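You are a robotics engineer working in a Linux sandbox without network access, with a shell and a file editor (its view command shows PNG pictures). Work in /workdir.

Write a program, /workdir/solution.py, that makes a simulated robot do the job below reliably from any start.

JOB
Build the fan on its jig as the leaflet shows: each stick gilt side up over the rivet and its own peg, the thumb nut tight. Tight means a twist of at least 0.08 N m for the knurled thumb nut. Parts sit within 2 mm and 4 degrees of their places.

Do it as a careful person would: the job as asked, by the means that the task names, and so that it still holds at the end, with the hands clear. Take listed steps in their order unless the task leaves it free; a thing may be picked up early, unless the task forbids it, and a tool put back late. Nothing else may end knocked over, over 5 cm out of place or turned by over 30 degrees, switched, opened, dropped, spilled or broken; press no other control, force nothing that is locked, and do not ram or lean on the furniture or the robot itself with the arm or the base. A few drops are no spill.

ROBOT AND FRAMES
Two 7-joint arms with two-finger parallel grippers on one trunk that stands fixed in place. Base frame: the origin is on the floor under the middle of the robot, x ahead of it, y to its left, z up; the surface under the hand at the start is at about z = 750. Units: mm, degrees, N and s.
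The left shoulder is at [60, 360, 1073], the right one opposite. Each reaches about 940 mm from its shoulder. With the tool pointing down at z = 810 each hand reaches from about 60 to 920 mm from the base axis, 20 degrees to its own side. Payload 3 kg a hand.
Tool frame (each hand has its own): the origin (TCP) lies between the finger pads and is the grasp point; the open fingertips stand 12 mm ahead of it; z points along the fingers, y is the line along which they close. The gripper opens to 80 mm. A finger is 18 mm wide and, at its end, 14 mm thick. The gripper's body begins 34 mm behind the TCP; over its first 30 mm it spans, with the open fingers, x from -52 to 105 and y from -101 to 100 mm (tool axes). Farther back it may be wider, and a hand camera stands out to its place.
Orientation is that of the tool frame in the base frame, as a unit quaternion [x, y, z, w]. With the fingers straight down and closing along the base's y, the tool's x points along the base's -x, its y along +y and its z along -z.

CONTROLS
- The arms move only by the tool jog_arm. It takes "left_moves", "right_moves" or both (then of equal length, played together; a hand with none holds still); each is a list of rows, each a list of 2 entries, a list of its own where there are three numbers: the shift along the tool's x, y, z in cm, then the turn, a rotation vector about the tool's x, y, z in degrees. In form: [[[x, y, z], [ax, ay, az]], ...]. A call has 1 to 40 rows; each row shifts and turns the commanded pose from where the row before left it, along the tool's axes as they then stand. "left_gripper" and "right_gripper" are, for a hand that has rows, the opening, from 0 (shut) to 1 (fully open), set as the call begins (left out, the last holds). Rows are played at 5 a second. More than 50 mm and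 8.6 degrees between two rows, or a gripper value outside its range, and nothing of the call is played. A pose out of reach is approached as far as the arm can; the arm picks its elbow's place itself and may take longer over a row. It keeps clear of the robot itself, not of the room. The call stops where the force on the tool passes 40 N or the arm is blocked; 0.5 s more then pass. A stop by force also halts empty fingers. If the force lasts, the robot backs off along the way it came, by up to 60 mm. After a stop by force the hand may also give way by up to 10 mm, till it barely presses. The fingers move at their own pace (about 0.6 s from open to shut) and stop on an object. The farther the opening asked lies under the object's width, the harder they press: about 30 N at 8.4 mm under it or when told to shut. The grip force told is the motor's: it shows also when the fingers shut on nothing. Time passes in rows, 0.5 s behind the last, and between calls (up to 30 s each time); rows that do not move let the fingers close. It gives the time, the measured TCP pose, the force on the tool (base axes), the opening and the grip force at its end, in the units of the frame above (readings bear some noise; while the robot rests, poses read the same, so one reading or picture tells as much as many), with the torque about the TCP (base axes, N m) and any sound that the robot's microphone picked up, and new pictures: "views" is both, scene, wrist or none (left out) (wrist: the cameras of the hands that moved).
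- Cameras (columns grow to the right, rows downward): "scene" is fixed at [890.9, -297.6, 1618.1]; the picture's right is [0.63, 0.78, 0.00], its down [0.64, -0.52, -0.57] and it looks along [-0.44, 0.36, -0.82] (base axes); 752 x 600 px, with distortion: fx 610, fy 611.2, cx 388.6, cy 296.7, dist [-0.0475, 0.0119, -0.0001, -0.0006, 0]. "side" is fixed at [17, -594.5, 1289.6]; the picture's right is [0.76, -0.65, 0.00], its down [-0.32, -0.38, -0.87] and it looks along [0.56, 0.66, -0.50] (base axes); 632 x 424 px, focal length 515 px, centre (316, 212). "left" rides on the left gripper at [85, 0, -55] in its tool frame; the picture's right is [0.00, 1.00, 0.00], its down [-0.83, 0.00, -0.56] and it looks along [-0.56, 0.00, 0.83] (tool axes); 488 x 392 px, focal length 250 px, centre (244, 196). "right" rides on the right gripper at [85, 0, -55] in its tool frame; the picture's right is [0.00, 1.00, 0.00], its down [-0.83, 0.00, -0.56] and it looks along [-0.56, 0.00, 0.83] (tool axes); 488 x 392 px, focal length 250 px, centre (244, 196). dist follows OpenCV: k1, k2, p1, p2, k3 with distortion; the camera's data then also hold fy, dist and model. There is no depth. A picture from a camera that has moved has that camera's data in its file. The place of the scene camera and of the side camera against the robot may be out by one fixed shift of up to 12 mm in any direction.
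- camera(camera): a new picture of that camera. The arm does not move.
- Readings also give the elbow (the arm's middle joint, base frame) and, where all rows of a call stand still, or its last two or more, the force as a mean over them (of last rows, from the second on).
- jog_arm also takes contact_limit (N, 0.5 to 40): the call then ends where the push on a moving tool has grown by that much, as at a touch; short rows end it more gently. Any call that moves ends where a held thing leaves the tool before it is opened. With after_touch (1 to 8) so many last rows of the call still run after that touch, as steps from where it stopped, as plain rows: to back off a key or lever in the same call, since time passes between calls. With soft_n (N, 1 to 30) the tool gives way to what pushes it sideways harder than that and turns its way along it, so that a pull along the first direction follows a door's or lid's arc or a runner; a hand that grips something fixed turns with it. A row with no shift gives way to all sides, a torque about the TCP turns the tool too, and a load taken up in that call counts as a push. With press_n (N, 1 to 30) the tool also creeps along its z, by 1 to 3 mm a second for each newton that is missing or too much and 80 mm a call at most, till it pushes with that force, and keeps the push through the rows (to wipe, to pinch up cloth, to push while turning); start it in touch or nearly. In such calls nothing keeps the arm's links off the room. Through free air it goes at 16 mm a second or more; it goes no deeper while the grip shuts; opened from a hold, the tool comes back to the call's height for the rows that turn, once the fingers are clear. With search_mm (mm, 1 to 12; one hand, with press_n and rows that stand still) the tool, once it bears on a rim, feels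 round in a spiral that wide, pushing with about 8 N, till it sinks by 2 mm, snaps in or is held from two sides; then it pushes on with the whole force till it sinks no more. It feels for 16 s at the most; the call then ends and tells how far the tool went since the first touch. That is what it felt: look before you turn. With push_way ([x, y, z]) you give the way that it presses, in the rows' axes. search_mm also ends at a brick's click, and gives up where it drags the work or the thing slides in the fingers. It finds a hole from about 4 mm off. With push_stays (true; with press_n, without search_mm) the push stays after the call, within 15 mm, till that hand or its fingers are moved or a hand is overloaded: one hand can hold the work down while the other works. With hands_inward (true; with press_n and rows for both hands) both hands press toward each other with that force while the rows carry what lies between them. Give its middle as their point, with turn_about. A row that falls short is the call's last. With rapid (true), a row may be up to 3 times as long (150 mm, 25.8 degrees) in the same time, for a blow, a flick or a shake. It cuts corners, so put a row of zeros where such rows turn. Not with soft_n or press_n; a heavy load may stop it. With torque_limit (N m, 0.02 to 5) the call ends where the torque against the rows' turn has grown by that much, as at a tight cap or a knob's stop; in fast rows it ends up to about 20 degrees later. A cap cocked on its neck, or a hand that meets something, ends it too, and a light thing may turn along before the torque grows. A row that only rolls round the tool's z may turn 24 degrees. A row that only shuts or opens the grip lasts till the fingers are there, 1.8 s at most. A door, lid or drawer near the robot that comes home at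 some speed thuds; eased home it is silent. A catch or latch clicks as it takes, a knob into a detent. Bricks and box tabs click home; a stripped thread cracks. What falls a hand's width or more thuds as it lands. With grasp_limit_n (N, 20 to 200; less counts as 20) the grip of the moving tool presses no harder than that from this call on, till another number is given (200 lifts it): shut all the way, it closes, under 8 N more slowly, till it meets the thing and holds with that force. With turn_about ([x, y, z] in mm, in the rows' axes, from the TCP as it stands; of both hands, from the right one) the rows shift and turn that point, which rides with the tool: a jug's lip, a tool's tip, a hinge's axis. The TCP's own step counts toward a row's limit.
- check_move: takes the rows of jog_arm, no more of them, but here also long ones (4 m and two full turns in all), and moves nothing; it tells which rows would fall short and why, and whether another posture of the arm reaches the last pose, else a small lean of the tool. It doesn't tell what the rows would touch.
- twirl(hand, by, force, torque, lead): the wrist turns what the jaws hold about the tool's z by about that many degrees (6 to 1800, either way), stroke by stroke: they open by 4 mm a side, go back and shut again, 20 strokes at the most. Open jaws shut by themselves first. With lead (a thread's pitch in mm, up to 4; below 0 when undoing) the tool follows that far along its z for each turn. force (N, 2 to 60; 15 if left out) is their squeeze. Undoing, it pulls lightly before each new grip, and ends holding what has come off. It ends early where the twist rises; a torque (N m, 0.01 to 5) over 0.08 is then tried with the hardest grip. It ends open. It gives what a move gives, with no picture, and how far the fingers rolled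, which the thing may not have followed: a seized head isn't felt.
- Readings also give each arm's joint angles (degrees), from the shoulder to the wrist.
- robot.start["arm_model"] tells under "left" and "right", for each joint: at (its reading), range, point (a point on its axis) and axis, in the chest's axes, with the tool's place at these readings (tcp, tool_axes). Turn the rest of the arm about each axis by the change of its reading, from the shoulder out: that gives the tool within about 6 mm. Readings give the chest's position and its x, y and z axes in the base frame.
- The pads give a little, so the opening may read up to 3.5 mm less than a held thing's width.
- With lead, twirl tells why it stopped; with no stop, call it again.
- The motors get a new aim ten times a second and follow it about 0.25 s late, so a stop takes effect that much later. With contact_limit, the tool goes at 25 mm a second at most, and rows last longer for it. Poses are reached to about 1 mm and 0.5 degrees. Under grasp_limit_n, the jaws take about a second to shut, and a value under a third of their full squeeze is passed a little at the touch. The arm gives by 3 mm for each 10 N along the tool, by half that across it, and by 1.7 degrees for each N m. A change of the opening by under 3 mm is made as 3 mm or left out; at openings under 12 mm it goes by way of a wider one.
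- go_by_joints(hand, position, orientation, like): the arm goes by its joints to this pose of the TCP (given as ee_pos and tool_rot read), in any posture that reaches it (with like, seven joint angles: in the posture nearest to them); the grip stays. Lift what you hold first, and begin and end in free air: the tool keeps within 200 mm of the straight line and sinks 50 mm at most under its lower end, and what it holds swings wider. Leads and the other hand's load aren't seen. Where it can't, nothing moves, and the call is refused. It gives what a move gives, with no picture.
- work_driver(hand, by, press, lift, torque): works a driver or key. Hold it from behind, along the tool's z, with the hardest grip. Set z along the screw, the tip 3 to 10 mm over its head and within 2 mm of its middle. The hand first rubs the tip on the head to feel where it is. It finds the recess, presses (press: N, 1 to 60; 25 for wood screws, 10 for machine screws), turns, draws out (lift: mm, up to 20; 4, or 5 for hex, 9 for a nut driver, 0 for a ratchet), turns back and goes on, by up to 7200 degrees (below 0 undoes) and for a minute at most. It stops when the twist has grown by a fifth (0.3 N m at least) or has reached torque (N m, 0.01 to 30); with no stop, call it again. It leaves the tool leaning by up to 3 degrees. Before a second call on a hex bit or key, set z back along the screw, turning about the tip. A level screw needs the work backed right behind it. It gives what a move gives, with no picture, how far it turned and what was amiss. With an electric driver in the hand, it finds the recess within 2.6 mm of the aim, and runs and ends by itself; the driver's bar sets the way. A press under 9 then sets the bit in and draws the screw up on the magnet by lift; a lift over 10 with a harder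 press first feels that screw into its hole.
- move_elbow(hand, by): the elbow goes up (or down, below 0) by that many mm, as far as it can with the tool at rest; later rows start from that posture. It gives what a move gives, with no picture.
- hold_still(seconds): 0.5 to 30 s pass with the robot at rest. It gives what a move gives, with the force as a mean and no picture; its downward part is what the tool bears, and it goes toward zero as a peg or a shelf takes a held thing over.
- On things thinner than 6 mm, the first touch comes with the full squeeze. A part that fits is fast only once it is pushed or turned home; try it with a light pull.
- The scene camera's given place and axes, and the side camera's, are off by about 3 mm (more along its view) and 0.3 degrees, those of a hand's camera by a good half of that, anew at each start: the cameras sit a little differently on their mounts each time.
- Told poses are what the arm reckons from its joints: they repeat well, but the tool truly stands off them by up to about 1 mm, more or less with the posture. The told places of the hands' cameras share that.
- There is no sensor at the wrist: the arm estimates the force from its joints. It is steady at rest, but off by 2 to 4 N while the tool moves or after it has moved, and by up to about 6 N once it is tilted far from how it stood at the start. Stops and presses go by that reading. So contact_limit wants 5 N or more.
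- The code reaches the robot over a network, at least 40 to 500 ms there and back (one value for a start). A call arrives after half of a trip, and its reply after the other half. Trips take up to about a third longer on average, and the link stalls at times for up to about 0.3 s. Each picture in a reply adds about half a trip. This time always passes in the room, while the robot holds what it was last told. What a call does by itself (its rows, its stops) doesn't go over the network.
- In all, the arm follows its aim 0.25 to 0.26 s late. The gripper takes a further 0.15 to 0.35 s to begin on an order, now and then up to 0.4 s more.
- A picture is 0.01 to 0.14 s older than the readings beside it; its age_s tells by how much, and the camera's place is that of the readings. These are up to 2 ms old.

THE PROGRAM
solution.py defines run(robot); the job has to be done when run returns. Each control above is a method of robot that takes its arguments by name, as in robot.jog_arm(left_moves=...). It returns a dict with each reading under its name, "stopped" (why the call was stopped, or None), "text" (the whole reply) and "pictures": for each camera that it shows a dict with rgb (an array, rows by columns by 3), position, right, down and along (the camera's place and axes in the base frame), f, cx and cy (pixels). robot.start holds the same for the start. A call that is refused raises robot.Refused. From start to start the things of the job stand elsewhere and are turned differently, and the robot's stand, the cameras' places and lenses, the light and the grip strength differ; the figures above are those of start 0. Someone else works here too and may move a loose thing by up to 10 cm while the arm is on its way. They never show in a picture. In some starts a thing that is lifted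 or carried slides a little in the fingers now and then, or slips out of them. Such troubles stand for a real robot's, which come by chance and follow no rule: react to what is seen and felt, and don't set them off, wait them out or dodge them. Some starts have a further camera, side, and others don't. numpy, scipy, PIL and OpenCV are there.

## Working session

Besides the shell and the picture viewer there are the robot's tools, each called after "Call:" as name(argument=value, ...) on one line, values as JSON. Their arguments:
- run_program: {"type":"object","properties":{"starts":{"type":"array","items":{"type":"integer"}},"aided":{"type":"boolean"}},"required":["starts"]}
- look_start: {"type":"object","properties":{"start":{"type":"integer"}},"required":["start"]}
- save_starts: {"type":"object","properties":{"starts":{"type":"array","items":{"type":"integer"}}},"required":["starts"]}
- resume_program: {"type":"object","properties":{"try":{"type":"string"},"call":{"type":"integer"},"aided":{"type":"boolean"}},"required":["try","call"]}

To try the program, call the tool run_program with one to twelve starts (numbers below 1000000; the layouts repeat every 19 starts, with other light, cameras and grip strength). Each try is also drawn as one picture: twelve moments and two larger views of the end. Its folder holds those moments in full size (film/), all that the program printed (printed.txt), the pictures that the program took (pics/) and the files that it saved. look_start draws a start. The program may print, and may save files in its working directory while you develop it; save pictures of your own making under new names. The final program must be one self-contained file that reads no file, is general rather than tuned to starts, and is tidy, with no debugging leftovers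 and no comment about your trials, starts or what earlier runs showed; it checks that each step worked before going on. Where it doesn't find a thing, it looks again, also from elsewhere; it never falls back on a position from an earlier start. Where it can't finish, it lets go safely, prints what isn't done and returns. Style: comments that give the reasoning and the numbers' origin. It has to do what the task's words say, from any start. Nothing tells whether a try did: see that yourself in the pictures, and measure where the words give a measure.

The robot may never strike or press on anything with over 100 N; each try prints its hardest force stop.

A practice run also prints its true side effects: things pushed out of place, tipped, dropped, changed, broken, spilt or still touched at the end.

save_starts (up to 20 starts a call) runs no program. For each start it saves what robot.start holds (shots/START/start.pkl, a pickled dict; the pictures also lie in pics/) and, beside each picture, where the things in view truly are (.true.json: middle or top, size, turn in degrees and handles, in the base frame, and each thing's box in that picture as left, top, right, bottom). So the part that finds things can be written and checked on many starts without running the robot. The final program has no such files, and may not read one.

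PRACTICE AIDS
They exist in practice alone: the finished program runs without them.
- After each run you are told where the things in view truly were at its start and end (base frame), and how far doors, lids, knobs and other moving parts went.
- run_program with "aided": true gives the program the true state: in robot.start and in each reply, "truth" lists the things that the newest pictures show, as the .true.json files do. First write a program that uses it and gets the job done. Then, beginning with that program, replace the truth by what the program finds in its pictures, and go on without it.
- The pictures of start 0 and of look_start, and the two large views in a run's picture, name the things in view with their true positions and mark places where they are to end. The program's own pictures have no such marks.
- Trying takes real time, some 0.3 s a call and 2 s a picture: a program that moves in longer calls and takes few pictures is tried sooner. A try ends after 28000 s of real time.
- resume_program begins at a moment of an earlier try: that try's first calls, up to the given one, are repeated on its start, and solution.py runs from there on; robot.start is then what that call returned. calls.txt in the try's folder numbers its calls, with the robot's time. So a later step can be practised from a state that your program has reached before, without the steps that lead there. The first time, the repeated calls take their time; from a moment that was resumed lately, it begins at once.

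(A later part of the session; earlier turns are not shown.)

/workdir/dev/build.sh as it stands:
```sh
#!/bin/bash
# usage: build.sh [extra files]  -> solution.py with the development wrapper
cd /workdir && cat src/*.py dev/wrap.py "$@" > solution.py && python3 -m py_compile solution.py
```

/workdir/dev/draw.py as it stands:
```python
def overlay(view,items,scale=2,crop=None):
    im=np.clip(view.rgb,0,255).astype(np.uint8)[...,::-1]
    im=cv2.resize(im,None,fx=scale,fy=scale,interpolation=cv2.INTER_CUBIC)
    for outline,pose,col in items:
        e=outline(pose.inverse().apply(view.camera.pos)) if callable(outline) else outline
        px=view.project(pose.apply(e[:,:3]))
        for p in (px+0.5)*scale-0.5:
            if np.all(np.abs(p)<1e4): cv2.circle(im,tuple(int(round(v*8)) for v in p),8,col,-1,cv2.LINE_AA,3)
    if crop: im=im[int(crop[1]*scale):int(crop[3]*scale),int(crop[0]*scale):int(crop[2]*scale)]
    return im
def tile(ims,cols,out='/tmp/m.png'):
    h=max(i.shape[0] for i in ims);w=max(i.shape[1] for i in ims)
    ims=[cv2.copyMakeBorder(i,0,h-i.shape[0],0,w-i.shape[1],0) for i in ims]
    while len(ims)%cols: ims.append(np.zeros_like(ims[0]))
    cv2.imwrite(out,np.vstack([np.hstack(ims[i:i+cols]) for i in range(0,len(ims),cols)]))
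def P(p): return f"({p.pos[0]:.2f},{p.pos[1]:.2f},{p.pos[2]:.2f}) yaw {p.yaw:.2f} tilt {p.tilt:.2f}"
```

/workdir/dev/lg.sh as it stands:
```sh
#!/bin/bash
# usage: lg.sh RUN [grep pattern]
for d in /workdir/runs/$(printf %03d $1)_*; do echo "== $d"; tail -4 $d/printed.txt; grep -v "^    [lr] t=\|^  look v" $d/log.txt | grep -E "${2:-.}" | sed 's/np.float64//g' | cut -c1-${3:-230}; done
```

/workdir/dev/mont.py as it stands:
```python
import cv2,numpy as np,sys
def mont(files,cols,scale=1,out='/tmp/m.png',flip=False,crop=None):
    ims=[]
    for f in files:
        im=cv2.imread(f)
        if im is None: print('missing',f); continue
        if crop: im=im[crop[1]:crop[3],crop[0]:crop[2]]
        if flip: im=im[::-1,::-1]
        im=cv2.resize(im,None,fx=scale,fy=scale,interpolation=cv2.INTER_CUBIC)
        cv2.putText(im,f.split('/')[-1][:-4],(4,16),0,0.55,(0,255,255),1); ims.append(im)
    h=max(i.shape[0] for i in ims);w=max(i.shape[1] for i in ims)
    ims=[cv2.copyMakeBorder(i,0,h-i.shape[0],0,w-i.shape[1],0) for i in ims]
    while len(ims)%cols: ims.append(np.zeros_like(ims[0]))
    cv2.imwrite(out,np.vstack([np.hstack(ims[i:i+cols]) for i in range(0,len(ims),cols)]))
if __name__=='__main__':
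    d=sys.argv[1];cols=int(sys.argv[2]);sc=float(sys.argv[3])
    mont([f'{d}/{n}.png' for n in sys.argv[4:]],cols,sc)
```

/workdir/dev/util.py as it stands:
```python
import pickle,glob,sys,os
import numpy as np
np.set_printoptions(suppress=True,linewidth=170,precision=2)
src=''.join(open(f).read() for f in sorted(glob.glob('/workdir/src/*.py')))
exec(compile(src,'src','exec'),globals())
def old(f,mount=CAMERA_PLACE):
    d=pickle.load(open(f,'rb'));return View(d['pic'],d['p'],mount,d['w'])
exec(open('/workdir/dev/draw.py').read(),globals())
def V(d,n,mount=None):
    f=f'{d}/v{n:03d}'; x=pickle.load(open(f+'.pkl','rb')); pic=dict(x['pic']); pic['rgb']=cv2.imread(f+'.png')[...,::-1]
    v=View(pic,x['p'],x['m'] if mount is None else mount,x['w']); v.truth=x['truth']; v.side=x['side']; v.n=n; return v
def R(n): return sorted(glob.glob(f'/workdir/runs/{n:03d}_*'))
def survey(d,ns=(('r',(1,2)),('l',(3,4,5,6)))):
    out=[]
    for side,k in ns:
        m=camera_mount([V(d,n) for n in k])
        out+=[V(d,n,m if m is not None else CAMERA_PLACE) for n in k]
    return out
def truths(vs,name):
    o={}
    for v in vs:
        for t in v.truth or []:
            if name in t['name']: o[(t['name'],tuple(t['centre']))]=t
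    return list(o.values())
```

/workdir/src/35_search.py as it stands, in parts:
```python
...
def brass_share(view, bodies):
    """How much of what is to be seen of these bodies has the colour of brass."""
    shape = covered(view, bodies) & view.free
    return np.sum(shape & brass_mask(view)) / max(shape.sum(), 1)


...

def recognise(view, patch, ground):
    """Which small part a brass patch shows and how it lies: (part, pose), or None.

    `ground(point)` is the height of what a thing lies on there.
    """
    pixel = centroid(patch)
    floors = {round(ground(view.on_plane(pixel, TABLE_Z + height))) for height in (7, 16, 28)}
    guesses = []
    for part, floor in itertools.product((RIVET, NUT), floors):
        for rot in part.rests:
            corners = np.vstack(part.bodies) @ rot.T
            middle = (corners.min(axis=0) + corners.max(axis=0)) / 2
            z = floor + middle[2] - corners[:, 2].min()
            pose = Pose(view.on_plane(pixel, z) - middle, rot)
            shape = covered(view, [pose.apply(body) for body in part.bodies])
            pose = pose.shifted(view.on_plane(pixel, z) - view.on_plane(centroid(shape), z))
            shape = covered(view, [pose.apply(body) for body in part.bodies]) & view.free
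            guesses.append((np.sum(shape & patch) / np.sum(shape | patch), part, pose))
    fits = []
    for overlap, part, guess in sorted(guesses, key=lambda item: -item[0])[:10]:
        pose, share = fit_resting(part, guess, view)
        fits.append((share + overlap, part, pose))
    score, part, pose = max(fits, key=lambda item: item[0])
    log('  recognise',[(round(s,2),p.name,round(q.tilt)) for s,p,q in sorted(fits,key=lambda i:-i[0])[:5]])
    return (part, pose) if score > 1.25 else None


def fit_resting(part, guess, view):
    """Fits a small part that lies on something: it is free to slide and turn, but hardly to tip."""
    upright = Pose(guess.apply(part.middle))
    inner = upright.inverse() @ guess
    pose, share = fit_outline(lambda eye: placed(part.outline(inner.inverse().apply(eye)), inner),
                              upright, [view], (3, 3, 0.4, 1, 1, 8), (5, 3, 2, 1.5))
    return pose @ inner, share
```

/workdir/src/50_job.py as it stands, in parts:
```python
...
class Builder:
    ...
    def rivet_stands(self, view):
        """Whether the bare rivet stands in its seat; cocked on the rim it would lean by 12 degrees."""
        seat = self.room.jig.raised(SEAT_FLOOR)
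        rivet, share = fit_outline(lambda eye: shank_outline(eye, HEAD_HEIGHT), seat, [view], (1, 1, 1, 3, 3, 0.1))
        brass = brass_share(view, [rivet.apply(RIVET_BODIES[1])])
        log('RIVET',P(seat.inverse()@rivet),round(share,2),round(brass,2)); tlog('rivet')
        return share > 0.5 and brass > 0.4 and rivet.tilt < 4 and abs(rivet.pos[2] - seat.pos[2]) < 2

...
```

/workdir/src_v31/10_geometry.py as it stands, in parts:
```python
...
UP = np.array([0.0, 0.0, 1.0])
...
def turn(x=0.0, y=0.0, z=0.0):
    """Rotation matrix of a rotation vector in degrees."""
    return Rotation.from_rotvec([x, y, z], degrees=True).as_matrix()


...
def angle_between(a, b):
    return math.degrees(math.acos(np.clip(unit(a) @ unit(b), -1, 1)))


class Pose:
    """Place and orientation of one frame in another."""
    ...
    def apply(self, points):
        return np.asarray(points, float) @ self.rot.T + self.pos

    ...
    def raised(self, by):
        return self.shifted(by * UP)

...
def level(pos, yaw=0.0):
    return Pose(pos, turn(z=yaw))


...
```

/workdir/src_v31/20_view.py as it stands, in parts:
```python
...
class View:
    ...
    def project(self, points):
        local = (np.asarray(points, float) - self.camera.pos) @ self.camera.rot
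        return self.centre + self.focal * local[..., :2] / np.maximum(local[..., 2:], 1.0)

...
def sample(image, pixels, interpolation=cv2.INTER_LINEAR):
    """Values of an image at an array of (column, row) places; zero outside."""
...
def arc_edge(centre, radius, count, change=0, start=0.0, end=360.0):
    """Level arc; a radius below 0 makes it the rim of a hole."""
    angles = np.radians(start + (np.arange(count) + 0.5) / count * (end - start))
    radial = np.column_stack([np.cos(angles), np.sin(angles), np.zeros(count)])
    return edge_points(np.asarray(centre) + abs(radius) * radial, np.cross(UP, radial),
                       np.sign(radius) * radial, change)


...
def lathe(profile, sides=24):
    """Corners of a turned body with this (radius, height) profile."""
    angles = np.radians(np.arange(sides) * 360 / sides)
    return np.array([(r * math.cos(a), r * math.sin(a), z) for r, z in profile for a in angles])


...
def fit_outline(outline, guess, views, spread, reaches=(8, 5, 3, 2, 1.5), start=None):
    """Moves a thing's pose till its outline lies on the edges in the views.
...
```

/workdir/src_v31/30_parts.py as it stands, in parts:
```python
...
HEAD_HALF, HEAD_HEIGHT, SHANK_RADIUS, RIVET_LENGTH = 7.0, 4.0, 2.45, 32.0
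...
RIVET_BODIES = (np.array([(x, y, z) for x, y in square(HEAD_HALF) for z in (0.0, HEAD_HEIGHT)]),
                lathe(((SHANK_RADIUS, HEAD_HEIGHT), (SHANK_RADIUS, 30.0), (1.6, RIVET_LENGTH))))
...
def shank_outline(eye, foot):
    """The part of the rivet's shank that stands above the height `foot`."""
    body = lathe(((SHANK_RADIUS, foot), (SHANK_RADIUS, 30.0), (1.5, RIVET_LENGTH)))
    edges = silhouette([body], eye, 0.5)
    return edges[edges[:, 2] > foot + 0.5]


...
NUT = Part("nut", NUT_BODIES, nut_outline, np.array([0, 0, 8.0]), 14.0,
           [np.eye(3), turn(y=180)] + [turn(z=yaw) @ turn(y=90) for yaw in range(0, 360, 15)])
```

View /tmp/m.png

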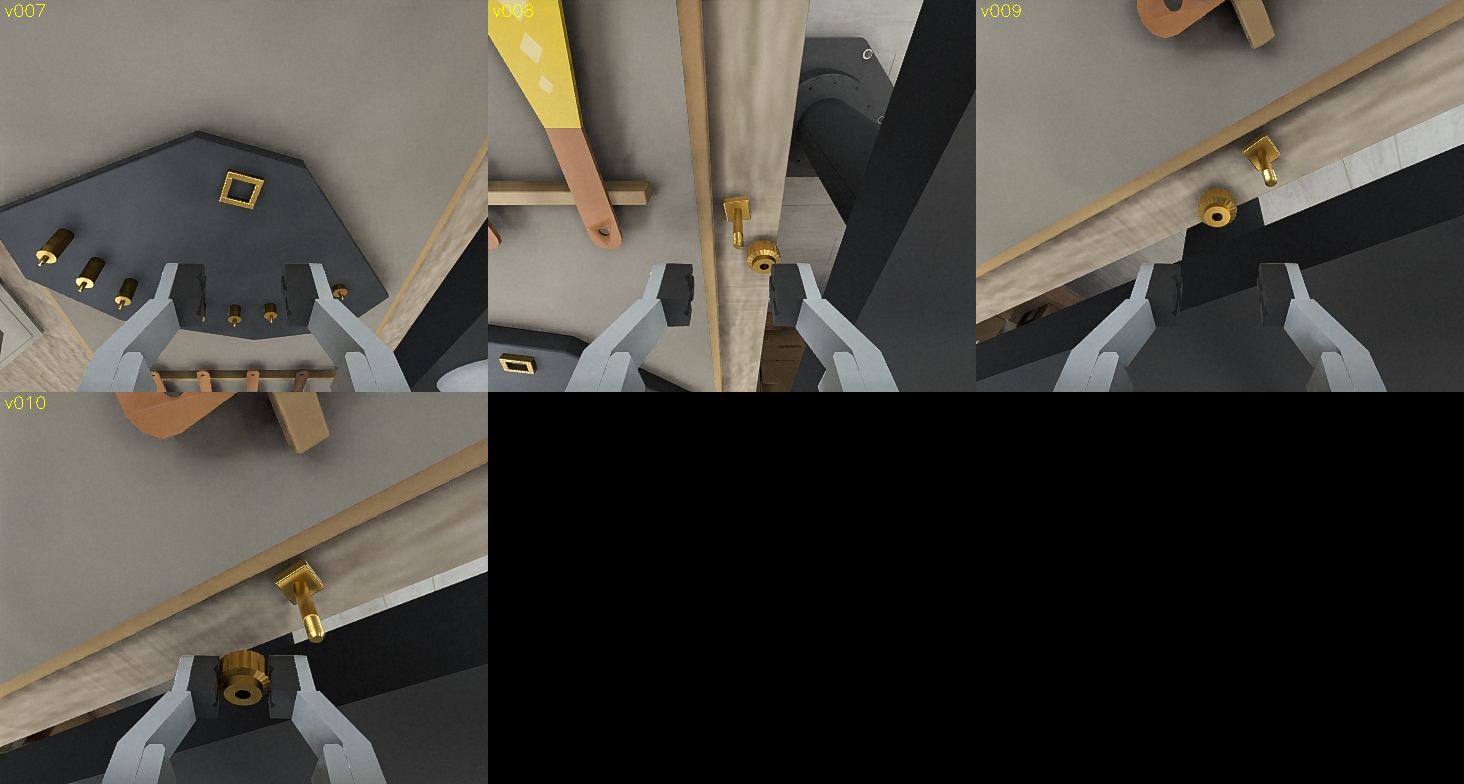

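```bash
cd /workdir; cat > /tmp/a.py <<'E'
exec(open('dev/util.py').read())
log=lambda *a:None
def ratio(view,pose):
    light=view.rgb.sum(axis=2)
    bore,collar=(np.median(sample(light,view.project(pose.apply(arc_edge((0,0,0),r,12)[:,:3])))) for r in (1.2,4.7))
    return bore/collar
for d in R(20)+R(31)+R(32):
    ns=sorted(int(os.path.basename(f)[1:4]) for f in glob.glob(d+'/v*.pkl'))
    for n in ns:
        v=V(d,n)
        if v.camera.pos[2]>950: continue
        t=truths([v],'nut')
        if not t: continue
        c=np.array(t[0]['centre'])
        if np.linalg.norm(c-v.tool.pos)>80: continue
        if t[0]['tilt']==84:
            print(d[-11:],n,'side'); continue
        g=Pose(c+7*UP,turn(y=180))
        p,sh=fit_resting(NUT,g,v)
        print(d[-11:],n,t[0]['tilt'],round(sh,2),round(ratio(v,p),2))
for d,n in (('runs/031_start39',11),('runs/031_start41',10),('runs/031_start41',11),('runs/031_start39',12),('runs/032_start46',7),('runs/032_start50',7),('runs/030_start42',10),('runs/030_start42',11)):
    v=V(d,n)
    jig={'39':level((412.6,50.2,759.8),0),'41':level((412.4,49.5,760.3),0),'46':level((463.2,100.68,760.05),0),'50':level((451.78,-24.68,759.93),73),'42':level((412.4,99.5,760.3),0)}[d[-2:]]
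    jig,sh=fit_outline(jig_outline,jig,[v],(3,3,1,.1,.1,1))
    seat=jig.raised(14)
    for foot in (4,14):
        r,share=fit_outline(lambda eye: shank_outline(eye, foot), seat, [v], (1, 1, 1, 3, 3, 0.1))
        body=lathe(((1.5,foot),(1.5,30)))
        print(d[-11:],n,round(sh,2),foot,round(share,2),round(brass_share(v,[r.apply(body)]),2),round(r.tilt,1),[t['centre'] for t in truths([v],'rivet')])
E
python /tmp/a.py
```

```text
020_start39 7 0 0.72 1.39
020_start46 8 side
020_start55 7 0 0.86 0.91
031_start39 7 0 0.78 1.38
031_start39 32 0 0.79 1.28
031_start39 58 0 0.72 1.54
031_start39 59 0 0.75 0.98
031_start39 60 0 0.77 1.5
031_start41 8 0 0.74 0.88
031_start41 31 0 0.76 0.91
031_start41 51 0 0.77 0.85
031_start41 69 0 0.73 0.84
031_start41 70 0 0.8 0.85
031_start41 71 0 0.74 1.3
032_start46 9 side
032_start46 10 side
032_start46 11 0 0.88 0.93
032_start46 12 0 0.86 0.94
032_start46 13 0 0.78 0.95
032_start50 8 180 1.0 0.16
032_start50 9 180 0.97 0.08
032_start50 10 178 0.98 0.03
031_start39 11 0.94 4 0.37 0.33 2.0 [[412.0, 52.0, 825.0]]
031_start39 11 0.94 14 0.39 0.41 4.5 [[412.0, 52.0, 825.0]]
031_start41 10 0.97 4 0.63 0.31 2.7 [[411.0, 50.0, 827.0]]
031_start41 10 0.97 14 0.64 0.41 4.0 [[411.0, 50.0, 827.0]]
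031_start41 11 0.92 4 0.99 1.0 1.1 [[413.0, 51.0, 789.0]]
031_start41 11 0.92 14 0.98 1.0 1.0 [[413.0, 51.0, 789.0]]
031_start39 12 0.94 4 1.0 0.98 1.3 [[413.0, 50.0, 789.0]]
031_start39 12 0.94 14 0.98 0.95 1.9 [[413.0, 50.0, 789.0]]
032_start46 7 0.99 4 0.42 0.2 2.2 [[347.0, 225.0, 775.0]]
032_start46 7 0.99 14 0.35 0.28 1.6 [[347.0, 225.0, 775.0]]
032_start50 7 0.98 4 0.42 0.27 4.3 [[274.0, -166.0, 766.0]]
032_start50 7 0.98 14 0.41 0.29 1.4 [[274.0, -166.0, 766.0]]
030_start42 10 0.92 4 0.55 0.29 1.1 [[413.0, 100.0, 826.0]]
030_start42 10 0.92 14 0.55 0.35 0.8 [[413.0, 100.0, 826.0]]
030_start42 11 0.89 4 0.96 1.0 1.8 [[413.0, 100.0, 789.0]]
030_start42 11 0.89 14 0.93 1.0 1.2 [[413.0, 100.0, 789.0]]
```

```bash
cd /workdir; cat > dev/ed.py <<'E'
class F:
    def __init__(s,name):
        import glob
        s.path=glob.glob(f'/workdir/src/{name}*.py')[0]; s.s=open(s.path).read()
    def rep(s,a,b):
        assert s.s.count(a)==1,(s.s.count(a),a)
        s.s=s.s.replace(a,b); s.save()
    def between(s,a,b,new):
        i=s.s.index(a); j=s.s.index(b,i)
        s.s=s.s[:i]+new+s.s[j:]; s.save()
    def save(s): open(s.path,'w').write(s.s)
E
python - <<'E'
exec(open('dev/ed.py').read())
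f=F('35')
f.rep('''        fits.append((share + overlap, part, pose))
''','''        if part is NUT:  # its outline is much the same either way up
            share += 0.3 if shows_bore(view, pose) else -0.3 * (pose.tilt > 150)
        fits.append((share + overlap, part, pose))
''')
f.rep('''def recognise(''','''def shows_bore(view, nut):
    """Whether the nut's bore is to be seen: it has under a fifth of the collar's brightness."""
    bore, collar = (np.median(sample(view.rgb, view.project(nut.apply(arc_edge((0, 0, 0), radius, 12)[:, :3]))))
                    for radius in (1.2, 4.7))
    return angle_between(nut.pos - view.camera.pos, nut.rot[:, 2]) < 70 and bore < 0.45 * collar


def recognise(''')
f.s=f.s.replace("np.median(sample(view.rgb, view.project(nut","np.median(sample(view.rgb[..., 0].copy(), view.project(nut"); f.save()
f=F('50')
f.rep('''brass = brass_share(view, [rivet.apply(RIVET_BODIES[1])])''','''brass = brass_share(view, [rivet.apply(lathe(((1.5, HEAD_HEIGHT), (1.5, 30))))])''')
f.rep("return share > 0.5 and brass > 0.4 and rivet.tilt < 4","return share > 0.65 and brass > 0.6 and rivet.tilt < 5")
E
dev/build.sh
```

```text
(no output)
```

Call:
run_program(starts=[50,44], aided=true)

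```text
start 50: the program ran to its end; ended at 1028 s after 460 calls; force stops 0; side effects: none; picture: runs/033_start50/film.png
truly, at the start (base frame, mm): fan jig middle [474.0, 52.0, 780.0], turned -17.0 degrees; fan rivet middle [274.0, -166.0, 766.0], turned -81.0 degrees; fan guard stick middle [373.0, 347.0, 770.0], turned 90.0 degrees; red fan stick middle [538.0, -246.0, 770.0], turned -90.0 degrees; orange fan stick middle [503.0, 347.0, 770.0], turned 90.0 degrees; yellow fan stick middle [343.0, -246.0, 770.0], turned -90.0 degrees; green fan stick middle [603.0, -246.0, 770.0], turned -90.0 degrees; teal fan stick middle [438.0, 347.0, 770.0], turned 90.0 degrees; blue fan stick middle [408.0, -246.0, 770.0], turned -90.0 degrees; purple fan stick middle [568.0, 347.0, 770.0], turned 90.0 degrees; fan guard stick middle [473.0, -246.0, 770.0], turned -90.0 degrees; knurled thumb nut middle [257.0, -131.0, 757.0], turned -104.0 degrees; fan kit board middle [468.0, 50.0, 759.0], turned -90.0 degrees; fan leaflet middle [781.0, -20.0, 883.0], turned -91.0 degrees
truly, at the end (base frame, mm): fan jig middle [474.0, 52.0, 780.0], turned -17.0 degrees; fan rivet middle [451.0, -25.0, 789.0], turned -111.0 degrees; fan guard stick middle [400.0, 39.0, 779.0], turned 129.0 degrees; red fan stick middle [417.0, 49.0, 781.0], turned 115.0 degrees; orange fan stick middle [436.0, 55.0, 783.0], turned 101.0 degrees; yellow fan stick middle [455.0, 57.0, 785.0], turned 87.0 degrees; green fan stick middle [475.0, 53.0, 787.0], turned 73.0 degrees; teal fan stick middle [493.0, 45.0, 789.0], turned 59.0 degrees; blue fan stick middle [509.0, 33.0, 791.0], turned 45.0 degrees; purple fan stick middle [521.0, 17.0, 793.0], turned 31.0 degrees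; fan guard stick middle [529.0, -1.0, 795.0], turned 17.0 degrees; knurled thumb nut middle [451.0, -25.0, 805.0], turned 146.0 degrees; label roll middle [270.0, 820.0, 925.0], turned 90.0 degrees
Looking again: the left hand did not get there: None
Looking again: the left hand did not get there: None
Looking again: the left hand did not get there: None
The fan is built.

start 44: the program ran to its end; ended at 821 s after 312 calls; force stops 0; side effects: none; picture: runs/033_start44/film.png
truly, at the start (base frame, mm): fan jig middle [525.0, 103.0, 780.0], turned 9.0 degrees; fan rivet middle [426.0, 351.0, 775.0], turned 125.0 degrees; fan guard stick middle [473.0, 347.0, 770.0], turned 90.0 degrees; red fan stick middle [638.0, -246.0, 770.0], turned -90.0 degrees; orange fan stick middle [603.0, 347.0, 770.0], turned 90.0 degrees; yellow fan stick middle [443.0, -246.0, 770.0], turned -90.0 degrees; green fan stick middle [703.0, -246.0, 770.0], turned -90.0 degrees; teal fan stick middle [538.0, 347.0, 770.0], turned 90.0 degrees; blue fan stick middle [508.0, -246.0, 770.0], turned -90.0 degrees; purple fan stick middle [668.0, 347.0, 770.0], turned 90.0 degrees; fan guard stick middle [573.0, -246.0, 770.0], turned -90.0 degrees; knurled thumb nut middle [365.0, -275.0, 757.0], turned 134.0 degrees; fan kit board middle [568.0, 50.0, 759.0], turned -90.0 degrees; fan leaflet middle [874.0, 104.0, 883.0], turned -90.0 degrees
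truly, at the end (base frame, mm): fan jig middle [525.0, 103.0, 780.0], turned 8.0 degrees; fan rivet middle [537.0, 24.0, 789.0], turned 94.0 degrees; fan guard stick middle [464.0, 59.0, 779.0], turned 155.0 degrees; red fan stick middle [474.0, 76.0, 781.0], turned 141.0 degrees; orange fan stick middle [488.0, 89.0, 783.0], turned 127.0 degrees; yellow fan stick middle [506.0, 99.0, 785.0], turned 112.0 degrees; green fan stick middle [525.0, 105.0, 787.0], turned 99.0 degrees; teal fan stick middle [545.0, 105.0, 789.0], turned 85.0 degrees; blue fan stick middle [564.0, 101.0, 791.0], turned 71.0 degrees; purple fan stick middle [582.0, 92.0, 793.0], turned 56.0 degrees; fan guard stick middle [597.0, 79.0, 795.0], turned 42.0 degrees; knurled thumb nut middle [537.0, 24.0, 805.0], turned 49.0 degrees; label roll middle [370.0, 820.0, 925.0], turned 90.0 degrees
The fan is built.
```

```bash
cd /workdir; dev/lg.sh 33 'TRIAL |TROUBLE|check|NUT|twirl|PUT|PICK|FOUND|recog|RIVET|seat' 200 | head -120
```

```text
== /workdir/runs/033_start44
The fan is built.
RIVET (0.35,-0.20,-0.71) yaw -0.03 tilt 3.83 0.57 0.27
  recognise [((1.73), 'nut', 91), ((1.72), 'nut', 91), ((1.72), 'nut', 89), ((1.7), 'nut', 90), ((1.67), 'nut', 90)]
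FOUND nut (361.13,-265.73,760.75) yaw 105.36 tilt 91.02
  recognise [((1.87), 'rivet', 0), ((1.84), 'rivet', 0), ((1.81), 'rivet', 0), ((1.77), 'rivet', 1), ((1.52), 'rivet', 2)]
FOUND rivet (425.95,350.62,758.85) yaw 34.33 tilt 0.46
PICK rivet left (425.99,350.84,786.77) yaw 130.00 tilt 180.00 (-50.0, array([ 0.,  0., -0.])) 20.0
  seat [-0.24  0.29  1.47] True
RIVET (-0.82,0.62,-0.99) yaw 0.01 tilt 1.64 0.8 1.0
TRIAL 0 0 15 (15, 15) [-0.04 -0.43 -2.58] slip [ 0.25  0.03 -0.04]
TRIAL 1 0 19 (15, 15) [-0.09 -0.29 -2.73] slip [0.   0.11 0.07]
TRIAL 2 0 23 (15, 15) [ 0.34 -0.04 -2.52] slip [-0.12  0.09 -0.05]
TRIAL 3 0 27 (15, 15) [-0.74 -0.13 -1.88] slip [0.16 0.08 0.01]
TRIAL 4 0 31 (15, 15) [ 0.71  1.   -2.17] slip [-0.11  0.15  0.12]
TRIAL 5 0 35 (15, 15) [-0.26  0.77 -2.43] slip [-0.06  0.12 -0.1 ]
TRIAL 6 0 39 (15, 15) [ 0.75  0.71 -2.56] slip [-0.03  0.11  0.07]
TRIAL 7 0 43 (15, 15) [ 0.05 -0.12 -1.81] slip [-0.02  0.14 -0.08]
TRIAL 8 0 47 (15, 15) [-0.59  0.05 -1.61] slip [ 0.09  0.56 -0.06]
PICK nut right (363.81,-273.27,763.34) yaw -160.43 tilt 180.00 (19.569192220780394, array([ 0.,  0., -0.])) 7.125585456493695
PUT nut (417.73,-125.84,773.30) yaw 120.00 tilt 180.00 (-59.999999999999986, array([ 0.,  0., -0.])) 18.548922935482835
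  recognise [((1.85), 'nut', 0), ((1.69), 'nut', 90), ((1.68), 'nut', 91), ((1.68), 'nut', 90), ((1.68), 'nut', 92)]
FOUND nut (419.31,-128.33,758.99) yaw 0.26 tilt 0.48
PICK nut right (419.25,-128.43,772.93) yaw -100.00 tilt 180.00 (80.0, array([0., 0., 0.])) 20.0
NUT on [-0.69 -0.21  6.97] False
  twirl 720.0 None
NUT (-0.60,0.44,1.25) yaw 0.00 tilt 0.60 0.91 0.9
  twirl 720.0 None
NUT (-0.33,0.36,0.01) yaw 0.00 tilt 0.79 0.94 0.91
  twirl 720.0 None
NUT (-0.17,0.18,-1.45) yaw 0.00 tilt 0.90 0.96 0.92
  twirl 231.0 the twist at the wrist rose to the torque asked for
NUT (-0.26,0.08,-1.22) yaw -0.00 tilt 0.23 0.91 0.86
== /workdir/runs/033_start50
Looking again: the left hand did not get there: None
Looking again: the left hand did not get there: None
Looking again: the left hand did not get there: None
The fan is built.
RIVET (1.02,-0.62,0.03) yaw 0.03 tilt 6.20 0.43 0.28
  recognise [((2.17), 'nut', 180), ((1.85), 'nut', 1), ((1.65), 'nut', 90), ((1.62), 'nut', 90), ((1.61), 'nut', 91)]
FOUND nut (257.69,-130.25,764.07) yaw 177.54 tilt 179.56
  recognise [((1.8), 'rivet', 1), ((1.77), 'rivet', 1), ((1.75), 'rivet', 1), ((1.74), 'rivet', 1), ((1.7), 'rivet', 100)]
FOUND rivet (274.58,-165.52,749.98) yaw 7.63 tilt 1.19
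PICK rivet right (274.14,-165.90,777.78) yaw -90.00 tilt 180.00 (90.0, array([0., 0., 0.])) 20.0
  seat [-0.12 -0.95 -3.31] True
  seat [-0.5  -0.39  1.9 ] False
RIVET (0.68,1.00,-1.12) yaw -0.02 tilt 1.93 0.95 1.0
TRIAL 0 0 15 (15, 15) [-2.12  0.27  0.03] slip [-0.01  3.88 -0.24]
TRIAL 0 1 18 (15, -15) [ 1.04  0.13 -2.53] slip [-0.02 -0.06 -0.01]
TRIAL 1 0 22 (15, 15) [ 0.63  0.11 -2.41] slip [ 0.03  0.21 -0.1 ]
TROUBLE the left hand did not get there: None
PUTBACK orange (506.89,264.05,770.87) yaw 90.00 tilt 0.01 15.393537514419222
  recognise [((2.2), 'nut', 179), ((1.86), 'nut', 0), ((1.71), 'nut', 89), ((1.7), 'nut', 89), ((1.69), 'nut', 90)]
FOUND nut (257.72,-130.64,764.30) yaw -179.74 tilt 179.35
TROUBLE the left hand did not get there: None
PUTBACK orange (506.84,264.25,770.65) yaw 90.01 tilt 0.01 15.396761142516596
  recognise [((2.19), 'nut', 179), ((1.87), 'nut', 0), ((1.74), 'nut', 90), ((1.73), 'nut', 90), ((1.71), 'nut', 89)]
FOUND nut (257.56,-130.61,764.38) yaw -179.60 tilt 179.31
TROUBLE the left hand did not get there: None
PUTBACK orange (506.83,264.12,770.88) yaw 89.98 tilt 0.01 15.321883401819207
  recognise [((2.15), 'nut', 179), ((1.84), 'nut', 0), ((1.73), 'nut', 91), ((1.72), 'nut', 89), ((1.67), 'nut', 90)]
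FOUND nut (257.68,-130.75,764.26) yaw -179.87 tilt 179.21
TRIAL 2 0 50 (15, 15) [ 1.81  0.99 -2.59] slip [ 0.02  0.19 -0.08]
TRIAL 3 0 54 (15, 15) [ 0.41 -0.12 -2.3 ] slip [-0.09  0.2  -0.03]
TRIAL 4 0 58 (15, 15) [-0.73  0.67 -2.13] slip [-0.27  0.07  0.04]
TRIAL 5 0 62 (15, 15) [-0.82 -0.03 -2.13] slip [-0.1   0.01 -0.03]
TRIAL 6 0 66 (15, 15) [ 0.11  0.16 -1.36] slip [ 0.11  0.13 -0.09]
TRIAL 7 0 71 (15, 15) [-0.97  0.48 -2.38] slip [-0.04 -0.1  -0.09]
TRIAL 8 0 75 (15, 15) [ 0.02 -0.12 -1.83] slip [ 0.2   0.75 -0.26]
PICK nut right (256.49,-131.63,766.62) yaw -140.00 tilt 149.00 (40.0, array([ -0., -31.,  -0.])) 20.0
PUT nut (307.82,-125.92,774.04) yaw -0.00 tilt 130.00 (-180.0, array([ 0., 50., -0.])) 20.0
    check right hand would fall short: row 4, 5, 6, 7, 8, 9 (row 4: the arm would meet the robot's body; short by 0.0 mm and 6.0 degrees; another posture of the arm reaches the last pose)
    check right hand would fall short: row 4, 5, 6, 7, 8, 9, 10 (row 4: the arm would meet the robot's body; short by 0.0 mm and 4.0 degrees; another posture of the arm reaches the last pose)
    check right hand would fall short: row 4, 6 (row 4: the arm would meet the robot's body; short by 0.0 mm and 3.0 degrees; another posture of the arm reaches the last pose)
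    check right hand would fall short: row 4, 5, 6, 7, 8, 9, 10, 11 (row 4: the arm would meet the robot's body; short by 0.0 mm and 4.0 degrees; another posture of the arm reaches the last pose)
  recognise [((1.84), 'nut', 89), ((1.82), 'nut', 89), ((1.81), 'nut', 89), ((1.74), 'nut', 89), ((1.7), 'nut', 89)]
FOUND nut (306.89,-127.95,769.37) yaw -2.82 tilt 88.73
PICK nut right (316.44,-127.94,775.19) yaw 0.04 tilt 149.00 (-179.96291787035847, array([ -0., -31.,  -0.])) 20.0
PUT nut (311.55,-125.92,774.04) yaw -0.00 tilt 130.00 (-180.0, array([ 0., 50., -0.])) 20.0
    check right hand would fall short: row 4, 5, 6, 7, 8, 9 (row 4: the arm would meet the robot's body; short by 0.0 mm and 3.0 degrees; another posture of the arm reaches the last pose)
    check right hand would fall short: row 4, 5, 6, 7, 8, 9, 10 (row 4: the arm would meet the robot's body; short by 0.0 mm and 4.0 degrees; another posture of the arm reaches the last pose)
    check right hand would fall short: row 4, 6 (row 4: the arm would meet the robot's body; short by 0.0 mm and 6.0 degrees; another posture of the arm reaches the last pose)
    check right hand would fall short: row 4, 5, 6, 7, 8, 9, 10, 11 (row 4: the arm would meet the robot's body; short by 0.0 mm and 4.0 degrees; another posture of the arm reaches the last pose)
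  recognise [((1.87), 'nut', 1), ((1.7), 'nut', 90), ((1.7), 'nut', 91), ((1.67), 'nut', 91), ((1.64), 'nut', 91)]
FOUND nut (316.60,-125.93,758.90) yaw -3.29 tilt 0.74
PICK nut right (316.62,-126.11,772.81) yaw -90.00 tilt 180.00 (90.0, array([0., 0., 0.])) 20.0
NUT on [-0.34 -0.08  7.1 ] True
  twirl 720.0 None
NUT (-0.56,-0.20,1.72) yaw 0.00 tilt 0.59 0.94 0.86
  twirl 720.0 None
NUT (-0.48,-0.02,0.05) yaw 0.00 tilt 0.42 0.91 0.87
  twirl 720.0 None
NUT (-0.34,-0.09,-1.61) yaw -0.00 tilt 0.59 0.93 0.89
  twirl 225.0 the twist at the wrist rose to the torque asked for
NUT (0.63,0.22,-1.80) yaw 0.00 tilt 0.36 0.9 0.86
```

```bash
cd /workdir; grep -n -B9 -A2 "TROUBLE" runs/033_start50/log.txt | cut -c1-170 | head -60; grep -n -B12 "TRIAL 2 0" runs/033_start50/log.txt | cut -c1-170;  grep -n -B3 -A12 "PICK nut" runs/033_start44/log.txt | cut -c1-170 | head -24; grep -n -B4 "FOUND nut" runs/033_start44/log.txt | cut -c1-170 | head; python dev/mont.py runs/033_start44 3 1 v008 v049 v050
```

```text
180-STICK orange left (502.58,264.66,771.85) yaw 89.77 tilt 0.49 1.0
181-  TRUE orange fan stick [503.0, 347.0, 770.0] 90.0 0 [769.0, 771.0]
182-  grasp [43.93  0.01  8.3 ] 34.50542372881356 3.7
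183-    l t=204.6 [502.6 309.  788.9] h 89.8 sw [ 0.08 -0.08] w 34.5 gf 0.1 f [ 0.3 -2.  -0.6] q7 48.0 
184-    l t=206.2 [502.7 309.1 780.4] h 89.8 sw [ 0.   -0.16] w 34.5 gf 0.0 f [0.2 0.9 1.6] q7 47.2 
185-    l t=208.3 [502.6 309.1 780.4] h 89.8 sw [ 0.   -0.16] w 13.5 gf 27.1 f [0.1 0.8 1.6] q7 47.2 
186-    l t=209.7 [502.4 308.9 790.1] h 89.8 sw [ 0.   -0.16] w 13.5 gf 26.6 f [ 1.8 -0.7 -0.8] q7 48.1 
187-    l t=218.2 [449.   70.7 827.8] h 148.9 sw [-0.13 -0.39] w 13.5 gf 26.8 f [ 2.2 -2.1  0.6] q7 -191.8 
188-    l t=219.8 [442.1  44.4 829.6] h 117.5 sw [-1.02 -0.75] w 13.5 gf 26.8 f [ 0.1 -1.3  0.2] q7 -208.7 
189:TROUBLE the left hand did not get there: None
190-    l t=220.5 [442.1  44.6 829.5] h 117.5 sw [-1.02 -0.75] w 13.5 gf 27.1 f [ 0.  -1.2 -0.8] q7 -208.7 
191-PUTBACK orange (506.89,264.05,770.87) yaw 90.00 tilt 0.01 15.393537514419222
--
229-STICK orange left (507.46,264.64,771.86) yaw 89.50 tilt 0.47 1.0
230-  TRUE orange fan stick [508.0, 347.0, 770.0] 90.0 0 [769.0, 771.0]
231-  grasp [43.93 -0.01  8.3 ] 34.50542372881356 3.7
232-    l t=289.9 [507.6 308.6 789.6] h 89.6 sw [-0.16 -0.  ] w 33.8 gf 0.1 f [ 0.1 -1.   0.6] q7 61.4 
233-    l t=291.5 [508.5 308.6 779.9] h 89.6 sw [-0.16 -0.  ] w 33.8 gf 0.1 f [-0.5  0.4  1. ] q7 59.7 
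234-    l t=293.6 [508.4 308.6 780. ] h 89.6 sw [-0.16 -0.  ] w 13.5 gf 27.0 f [-0.4  0.2  1.3] q7 59.7 
235-    l t=295.0 [508.2 309.2 789.8] h 89.6 sw [-0.16 -0.  ] w 13.5 gf 27.1 f [-0.9 -0.7 -2.4] q7 61.1 
236-    l t=303.6 [448.2  68.7 827.4] h 149.0 sw [ 0.01 -0.47] w 13.5 gf 27.0 f [-0.5 -2.3  0.2] q7 -191.1 
237-    l t=305.1 [440.9  42.4 828.4] h 117.6 sw [-0.86 -0.79] w 13.5 gf 27.0 f [ 0.5 -1.1 -1.1] q7 -208.6 
238:TROUBLE the left hand did not get there: None
239-    l t=305.9 [441.1  42.5 828.4] h 117.7 sw [-0.86 -0.79] w 13.5 gf 26.8 f [ 0.5 -1.  -1.3] q7 -208.6 
240-PUTBACK orange (506.84,264.25,770.65) yaw 90.01 tilt 0.01 15.396761142516596
--
278-STICK orange left (508.23,264.11,771.69) yaw 89.25 tilt 0.48 1.0
279-  TRUE orange fan stick [509.0, 346.0, 770.0] 89.0 0 [769.0, 771.0]
280-  grasp [43.93  0.02  8.3 ] 34.50542372881356 3.7
281-    l t=376.7 [509.5 308.3 789.8] h 89.5 sw [-0.24  0.08] w 34.4 gf 0.1 f [-0.5  0.3 -0.2] q7 60.0 
282-    l t=378.3 [509.6 308.1 779.7] h 89.5 sw [-0.24  0.08] w 34.4 gf 0.0 f [ 1.5 -1.8  2.6] q7 58.3 
283-    l t=380.4 [509.6 308.  779.7] h 89.0 sw [-0.24  0.08] w 13.5 gf 26.8 f [ 1.3 -3.3  1.9] q7 57.8 
284-    l t=381.8 [508.8 307.9 789.7] h 89.0 sw [-0.24  0.08] w 13.5 gf 26.4 f [ 0.3 -3.4 -0.9] q7 59.3 
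285-    l t=390.4 [450.7  68.5 826.8] h 149.1 sw [-0.41 -0.23] w 13.5 gf 26.9 f [0.3 0.1 1.8] q7 -190.2 
286-    l t=391.9 [443.3  42.7 827.7] h 117.8 sw [-1.02 -0.75] w 13.5 gf 27.4 f [ 0.5  0.4 -1.7] q7 -208.6 
287:TROUBLE the left hand did not get there: None
288-    l t=392.7 [443.3  42.7 827.7] h 117.3 sw [-1.02 -0.75] w 13.5 gf 26.7 f [ 1.8  0.7 -1.6] q7 -209.1 
289-PUTBACK orange (506.83,264.12,770.88) yaw 89.98 tilt 0.01 15.321883401819207
337-  look v049
338-  held [43.9  -0.01  7.67] [-0.01  0.7   0.07] 0.97 1
339-  jig (451.02,-24.99,759.81) yaw 72.82 tilt 0.12 0.96
340-  rivet [-0.32 -0.24  0.  ] 1.0
341-    l t=481.0 [443.   17.  818.3] h 101.0 sw [ 0.01 -0.73] w 13.5 gf 27.0 f [-1.4 -2.7 -1. ] q7 -174.2 
342-    l t=482.2 [442.4  18.  818.2] h 101.0 sw [ 0.01 -0.73] w 13.5 gf 27.3 f [ 0.9 -2.6  1. ] q7 -174.1 
343-    l t=483.3 [443.8  17.8 818.3] h 101.0 sw [ 0.01 -0.73] w 13.5 gf 27.2 f [ 0.4 -3.4 -1.1] q7 -174.3 
344-    l t=485.1 [443.3  17.2 812.1] h 100.7 sw [ 0.35 -0.6 ] w 13.5 gf 26.6 f [ 1.8 -1.7  0.3] q7 -174.6 
345-    l t=489.1 [442.2  17.6 809. ] h 100.5 sw [-0.14 -5.03] w 13.5 gf 26.9 f [-0.4 -3.3  0.2] q7 -174.5 
346-    l t=490.1 [442.2  17.6 808.9] h 100.5 sw [-0.14 -5.03] w 13.5 gf 27.4 f [-0.4 -3.3  0.4] q7 -174.5 
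347-  look v050
348-  held [42.91  0.03  7.82] [ 0.01  0.89 -0.01] 0.94 1
349:TRIAL 2 0 50 (15, 15) [ 1.81  0.99 -2.59] slip [ 0.02  0.19 -0.08]
385-LAID 8 (-0.59,0.20,0.01) yaw -0.13 tilt 0.01 [-0.6  -0.11  0.03] 0.94
386-  TRUE fan guard stick [463.0, 59.0, 779.0] 154.0 0 [778.0, 780.0]
387-  TRUE fan guard stick [597.0, 79.0, 795.0] 42.0 1 [793.0, 797.0]
388:PICK nut right (363.81,-273.27,763.34) yaw -160.43 tilt 180.00 (19.569192220780394, array([ 0.,  0., -0.])) 7.125585456493695
389-    r t=544.5 [ 364.6 -273.9  812.2] h 19.9 sw [ 0.09 -0.13] w 32.5 gf 0.1 f [-0.7  1.8  0.1] q7 -57.2 
390-    r t=545.7 [ 364.6 -273.9  812.2] h 19.9 sw [ 0.09 -0.13] w 32.5 gf 0.0 f [-0.6  1.5  0.3] q7 -57.2 
391-  look v049
392-  seen (358.97,-266.52,760.55) yaw 102.08 tilt 90.49 0.69
393-  TRUE knurled thumb nut [365.0, -275.0, 757.0] 134.0 0 [750.0, 764.0]
394-    r t=547.4 [ 362.  -274.6  778.7] h 19.5 sw [0. 0.] w 32.5 gf 0.0 f [1.  2.6 0.5] q7 -62.4 
395-    r t=548.8 [ 361.7 -273.5  779.6] h 19.5 sw [0. 0.] w 32.5 gf 0.0 f [ 0.9  2.1 -0.3] q7 -62.0 
396-    r t=551.7 [ 361.7 -273.3  763.7] h 19.5 sw [0. 0.] w 32.5 gf 0.1 f [-0.3  2.2  2.7] q7 -64.4 
397-    r t=554.1 [ 361.7 -273.3  763.7] h 19.5 sw [0. 0.] w 19.4 gf 33.1 f [-0.8  1.8  2.5] q7 -64.4 
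398-    r t=555.8 [ 361.3 -273.4  778.2] h 19.5 sw [0. 0.] w 19.4 gf 33.1 f [ 0.7  2.5 -0.2] q7 -62.3 
399-PUT nut (417.73,-125.84,773.30) yaw 120.00 tilt 180.00 (-59.999999999999986, array([ 0.,  0., -0.])) 18.548922935482835
400-    r t=562.3 [ 418.1 -125.5  785.4] h -60.2 sw [-0.26 -0.02] w 19.4 gf 33.0 f [-0.3  2.8  1.1] q7 41.0 
--
407-  recognise [(np.float64(1.85), 'nut', 0), (np.float64(1.69), 'nut', 90), (np.float64(1.68), 'nut', 91), (np.float64(1.68), 'nut', 90), (np.float64(1.68), 'nut', 92)]
408-FOUND nut (419.31,-128.33,758.99) yaw 0.26 tilt 0.48
409-  TRUE knurled thumb nut [419.0, -128.0, 766.0] 53.0 0 [759.0, 773.0]
410:PICK nut right (419.25,-128.43,772.93) yaw -100.00 tilt 180.00 (80.0, array([0., 0., 0.])) 20.0
411-    r t=579.1 [ 419.6 -128.6  821. ] h 80.0 sw [-0.09  0.07] w 32.5 gf 0.1 f [0.7 2.2 2.4] q7 -91.5 
412-    r t=580.3 [ 419.6 -128.6  821. ] h 80.0 sw [-0.09  0.07] w 32.5 gf 0.0 f [0.6 2.4 2.5] q7 -91.5 
413-  look v051
30-    r t=48.2 [ 375.9 -273.9  812.2] h -45.0 sw [0.11 0.04] w 31.6 gf 0.0 f [-0.1  2.6  3.4] q7 62.4 
31-    r t=49.5 [ 375.9 -273.8  812.2] h -45.0 sw [0.11 0.04] w 31.6 gf 0.1 f [0.1 2.5 3.2] q7 62.4 
32-  look v008
33-  recognise [(np.float64(1.73), 'nut', 91), (np.float64(1.72), 'nut', 91), (np.float64(1.72), 'nut', 89), (np.float64(1.7), 'nut', 90), (np.float64(1.67), 'nut', 90)]
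34:FOUND nut (361.13,-265.73,760.75) yaw 105.36 tilt 91.02
--
404-    r t=574.5 [ 418.  -125.7  820.9] h 75.0 sw [ 0.02 -0.16] w 32.5 gf 0.0 f [0.8 1.4 1.9] q7 -87.0 
405-    r t=575.7 [ 418.  -125.7  820.9] h 75.0 sw [ 0.02 -0.16] w 32.5 gf 0.1 f [0.8 1.4 1.9] q7 -86.9 
406-  look v050
407-  recognise [(np.float64(1.85), 'nut', 0), (np.float64(1.69), 'nut', 90), (np.float64(1.68), 'nut', 91), (np.float64(1.68), 'nut', 90), (np.float64(1.68), 'nut', 92)]
```

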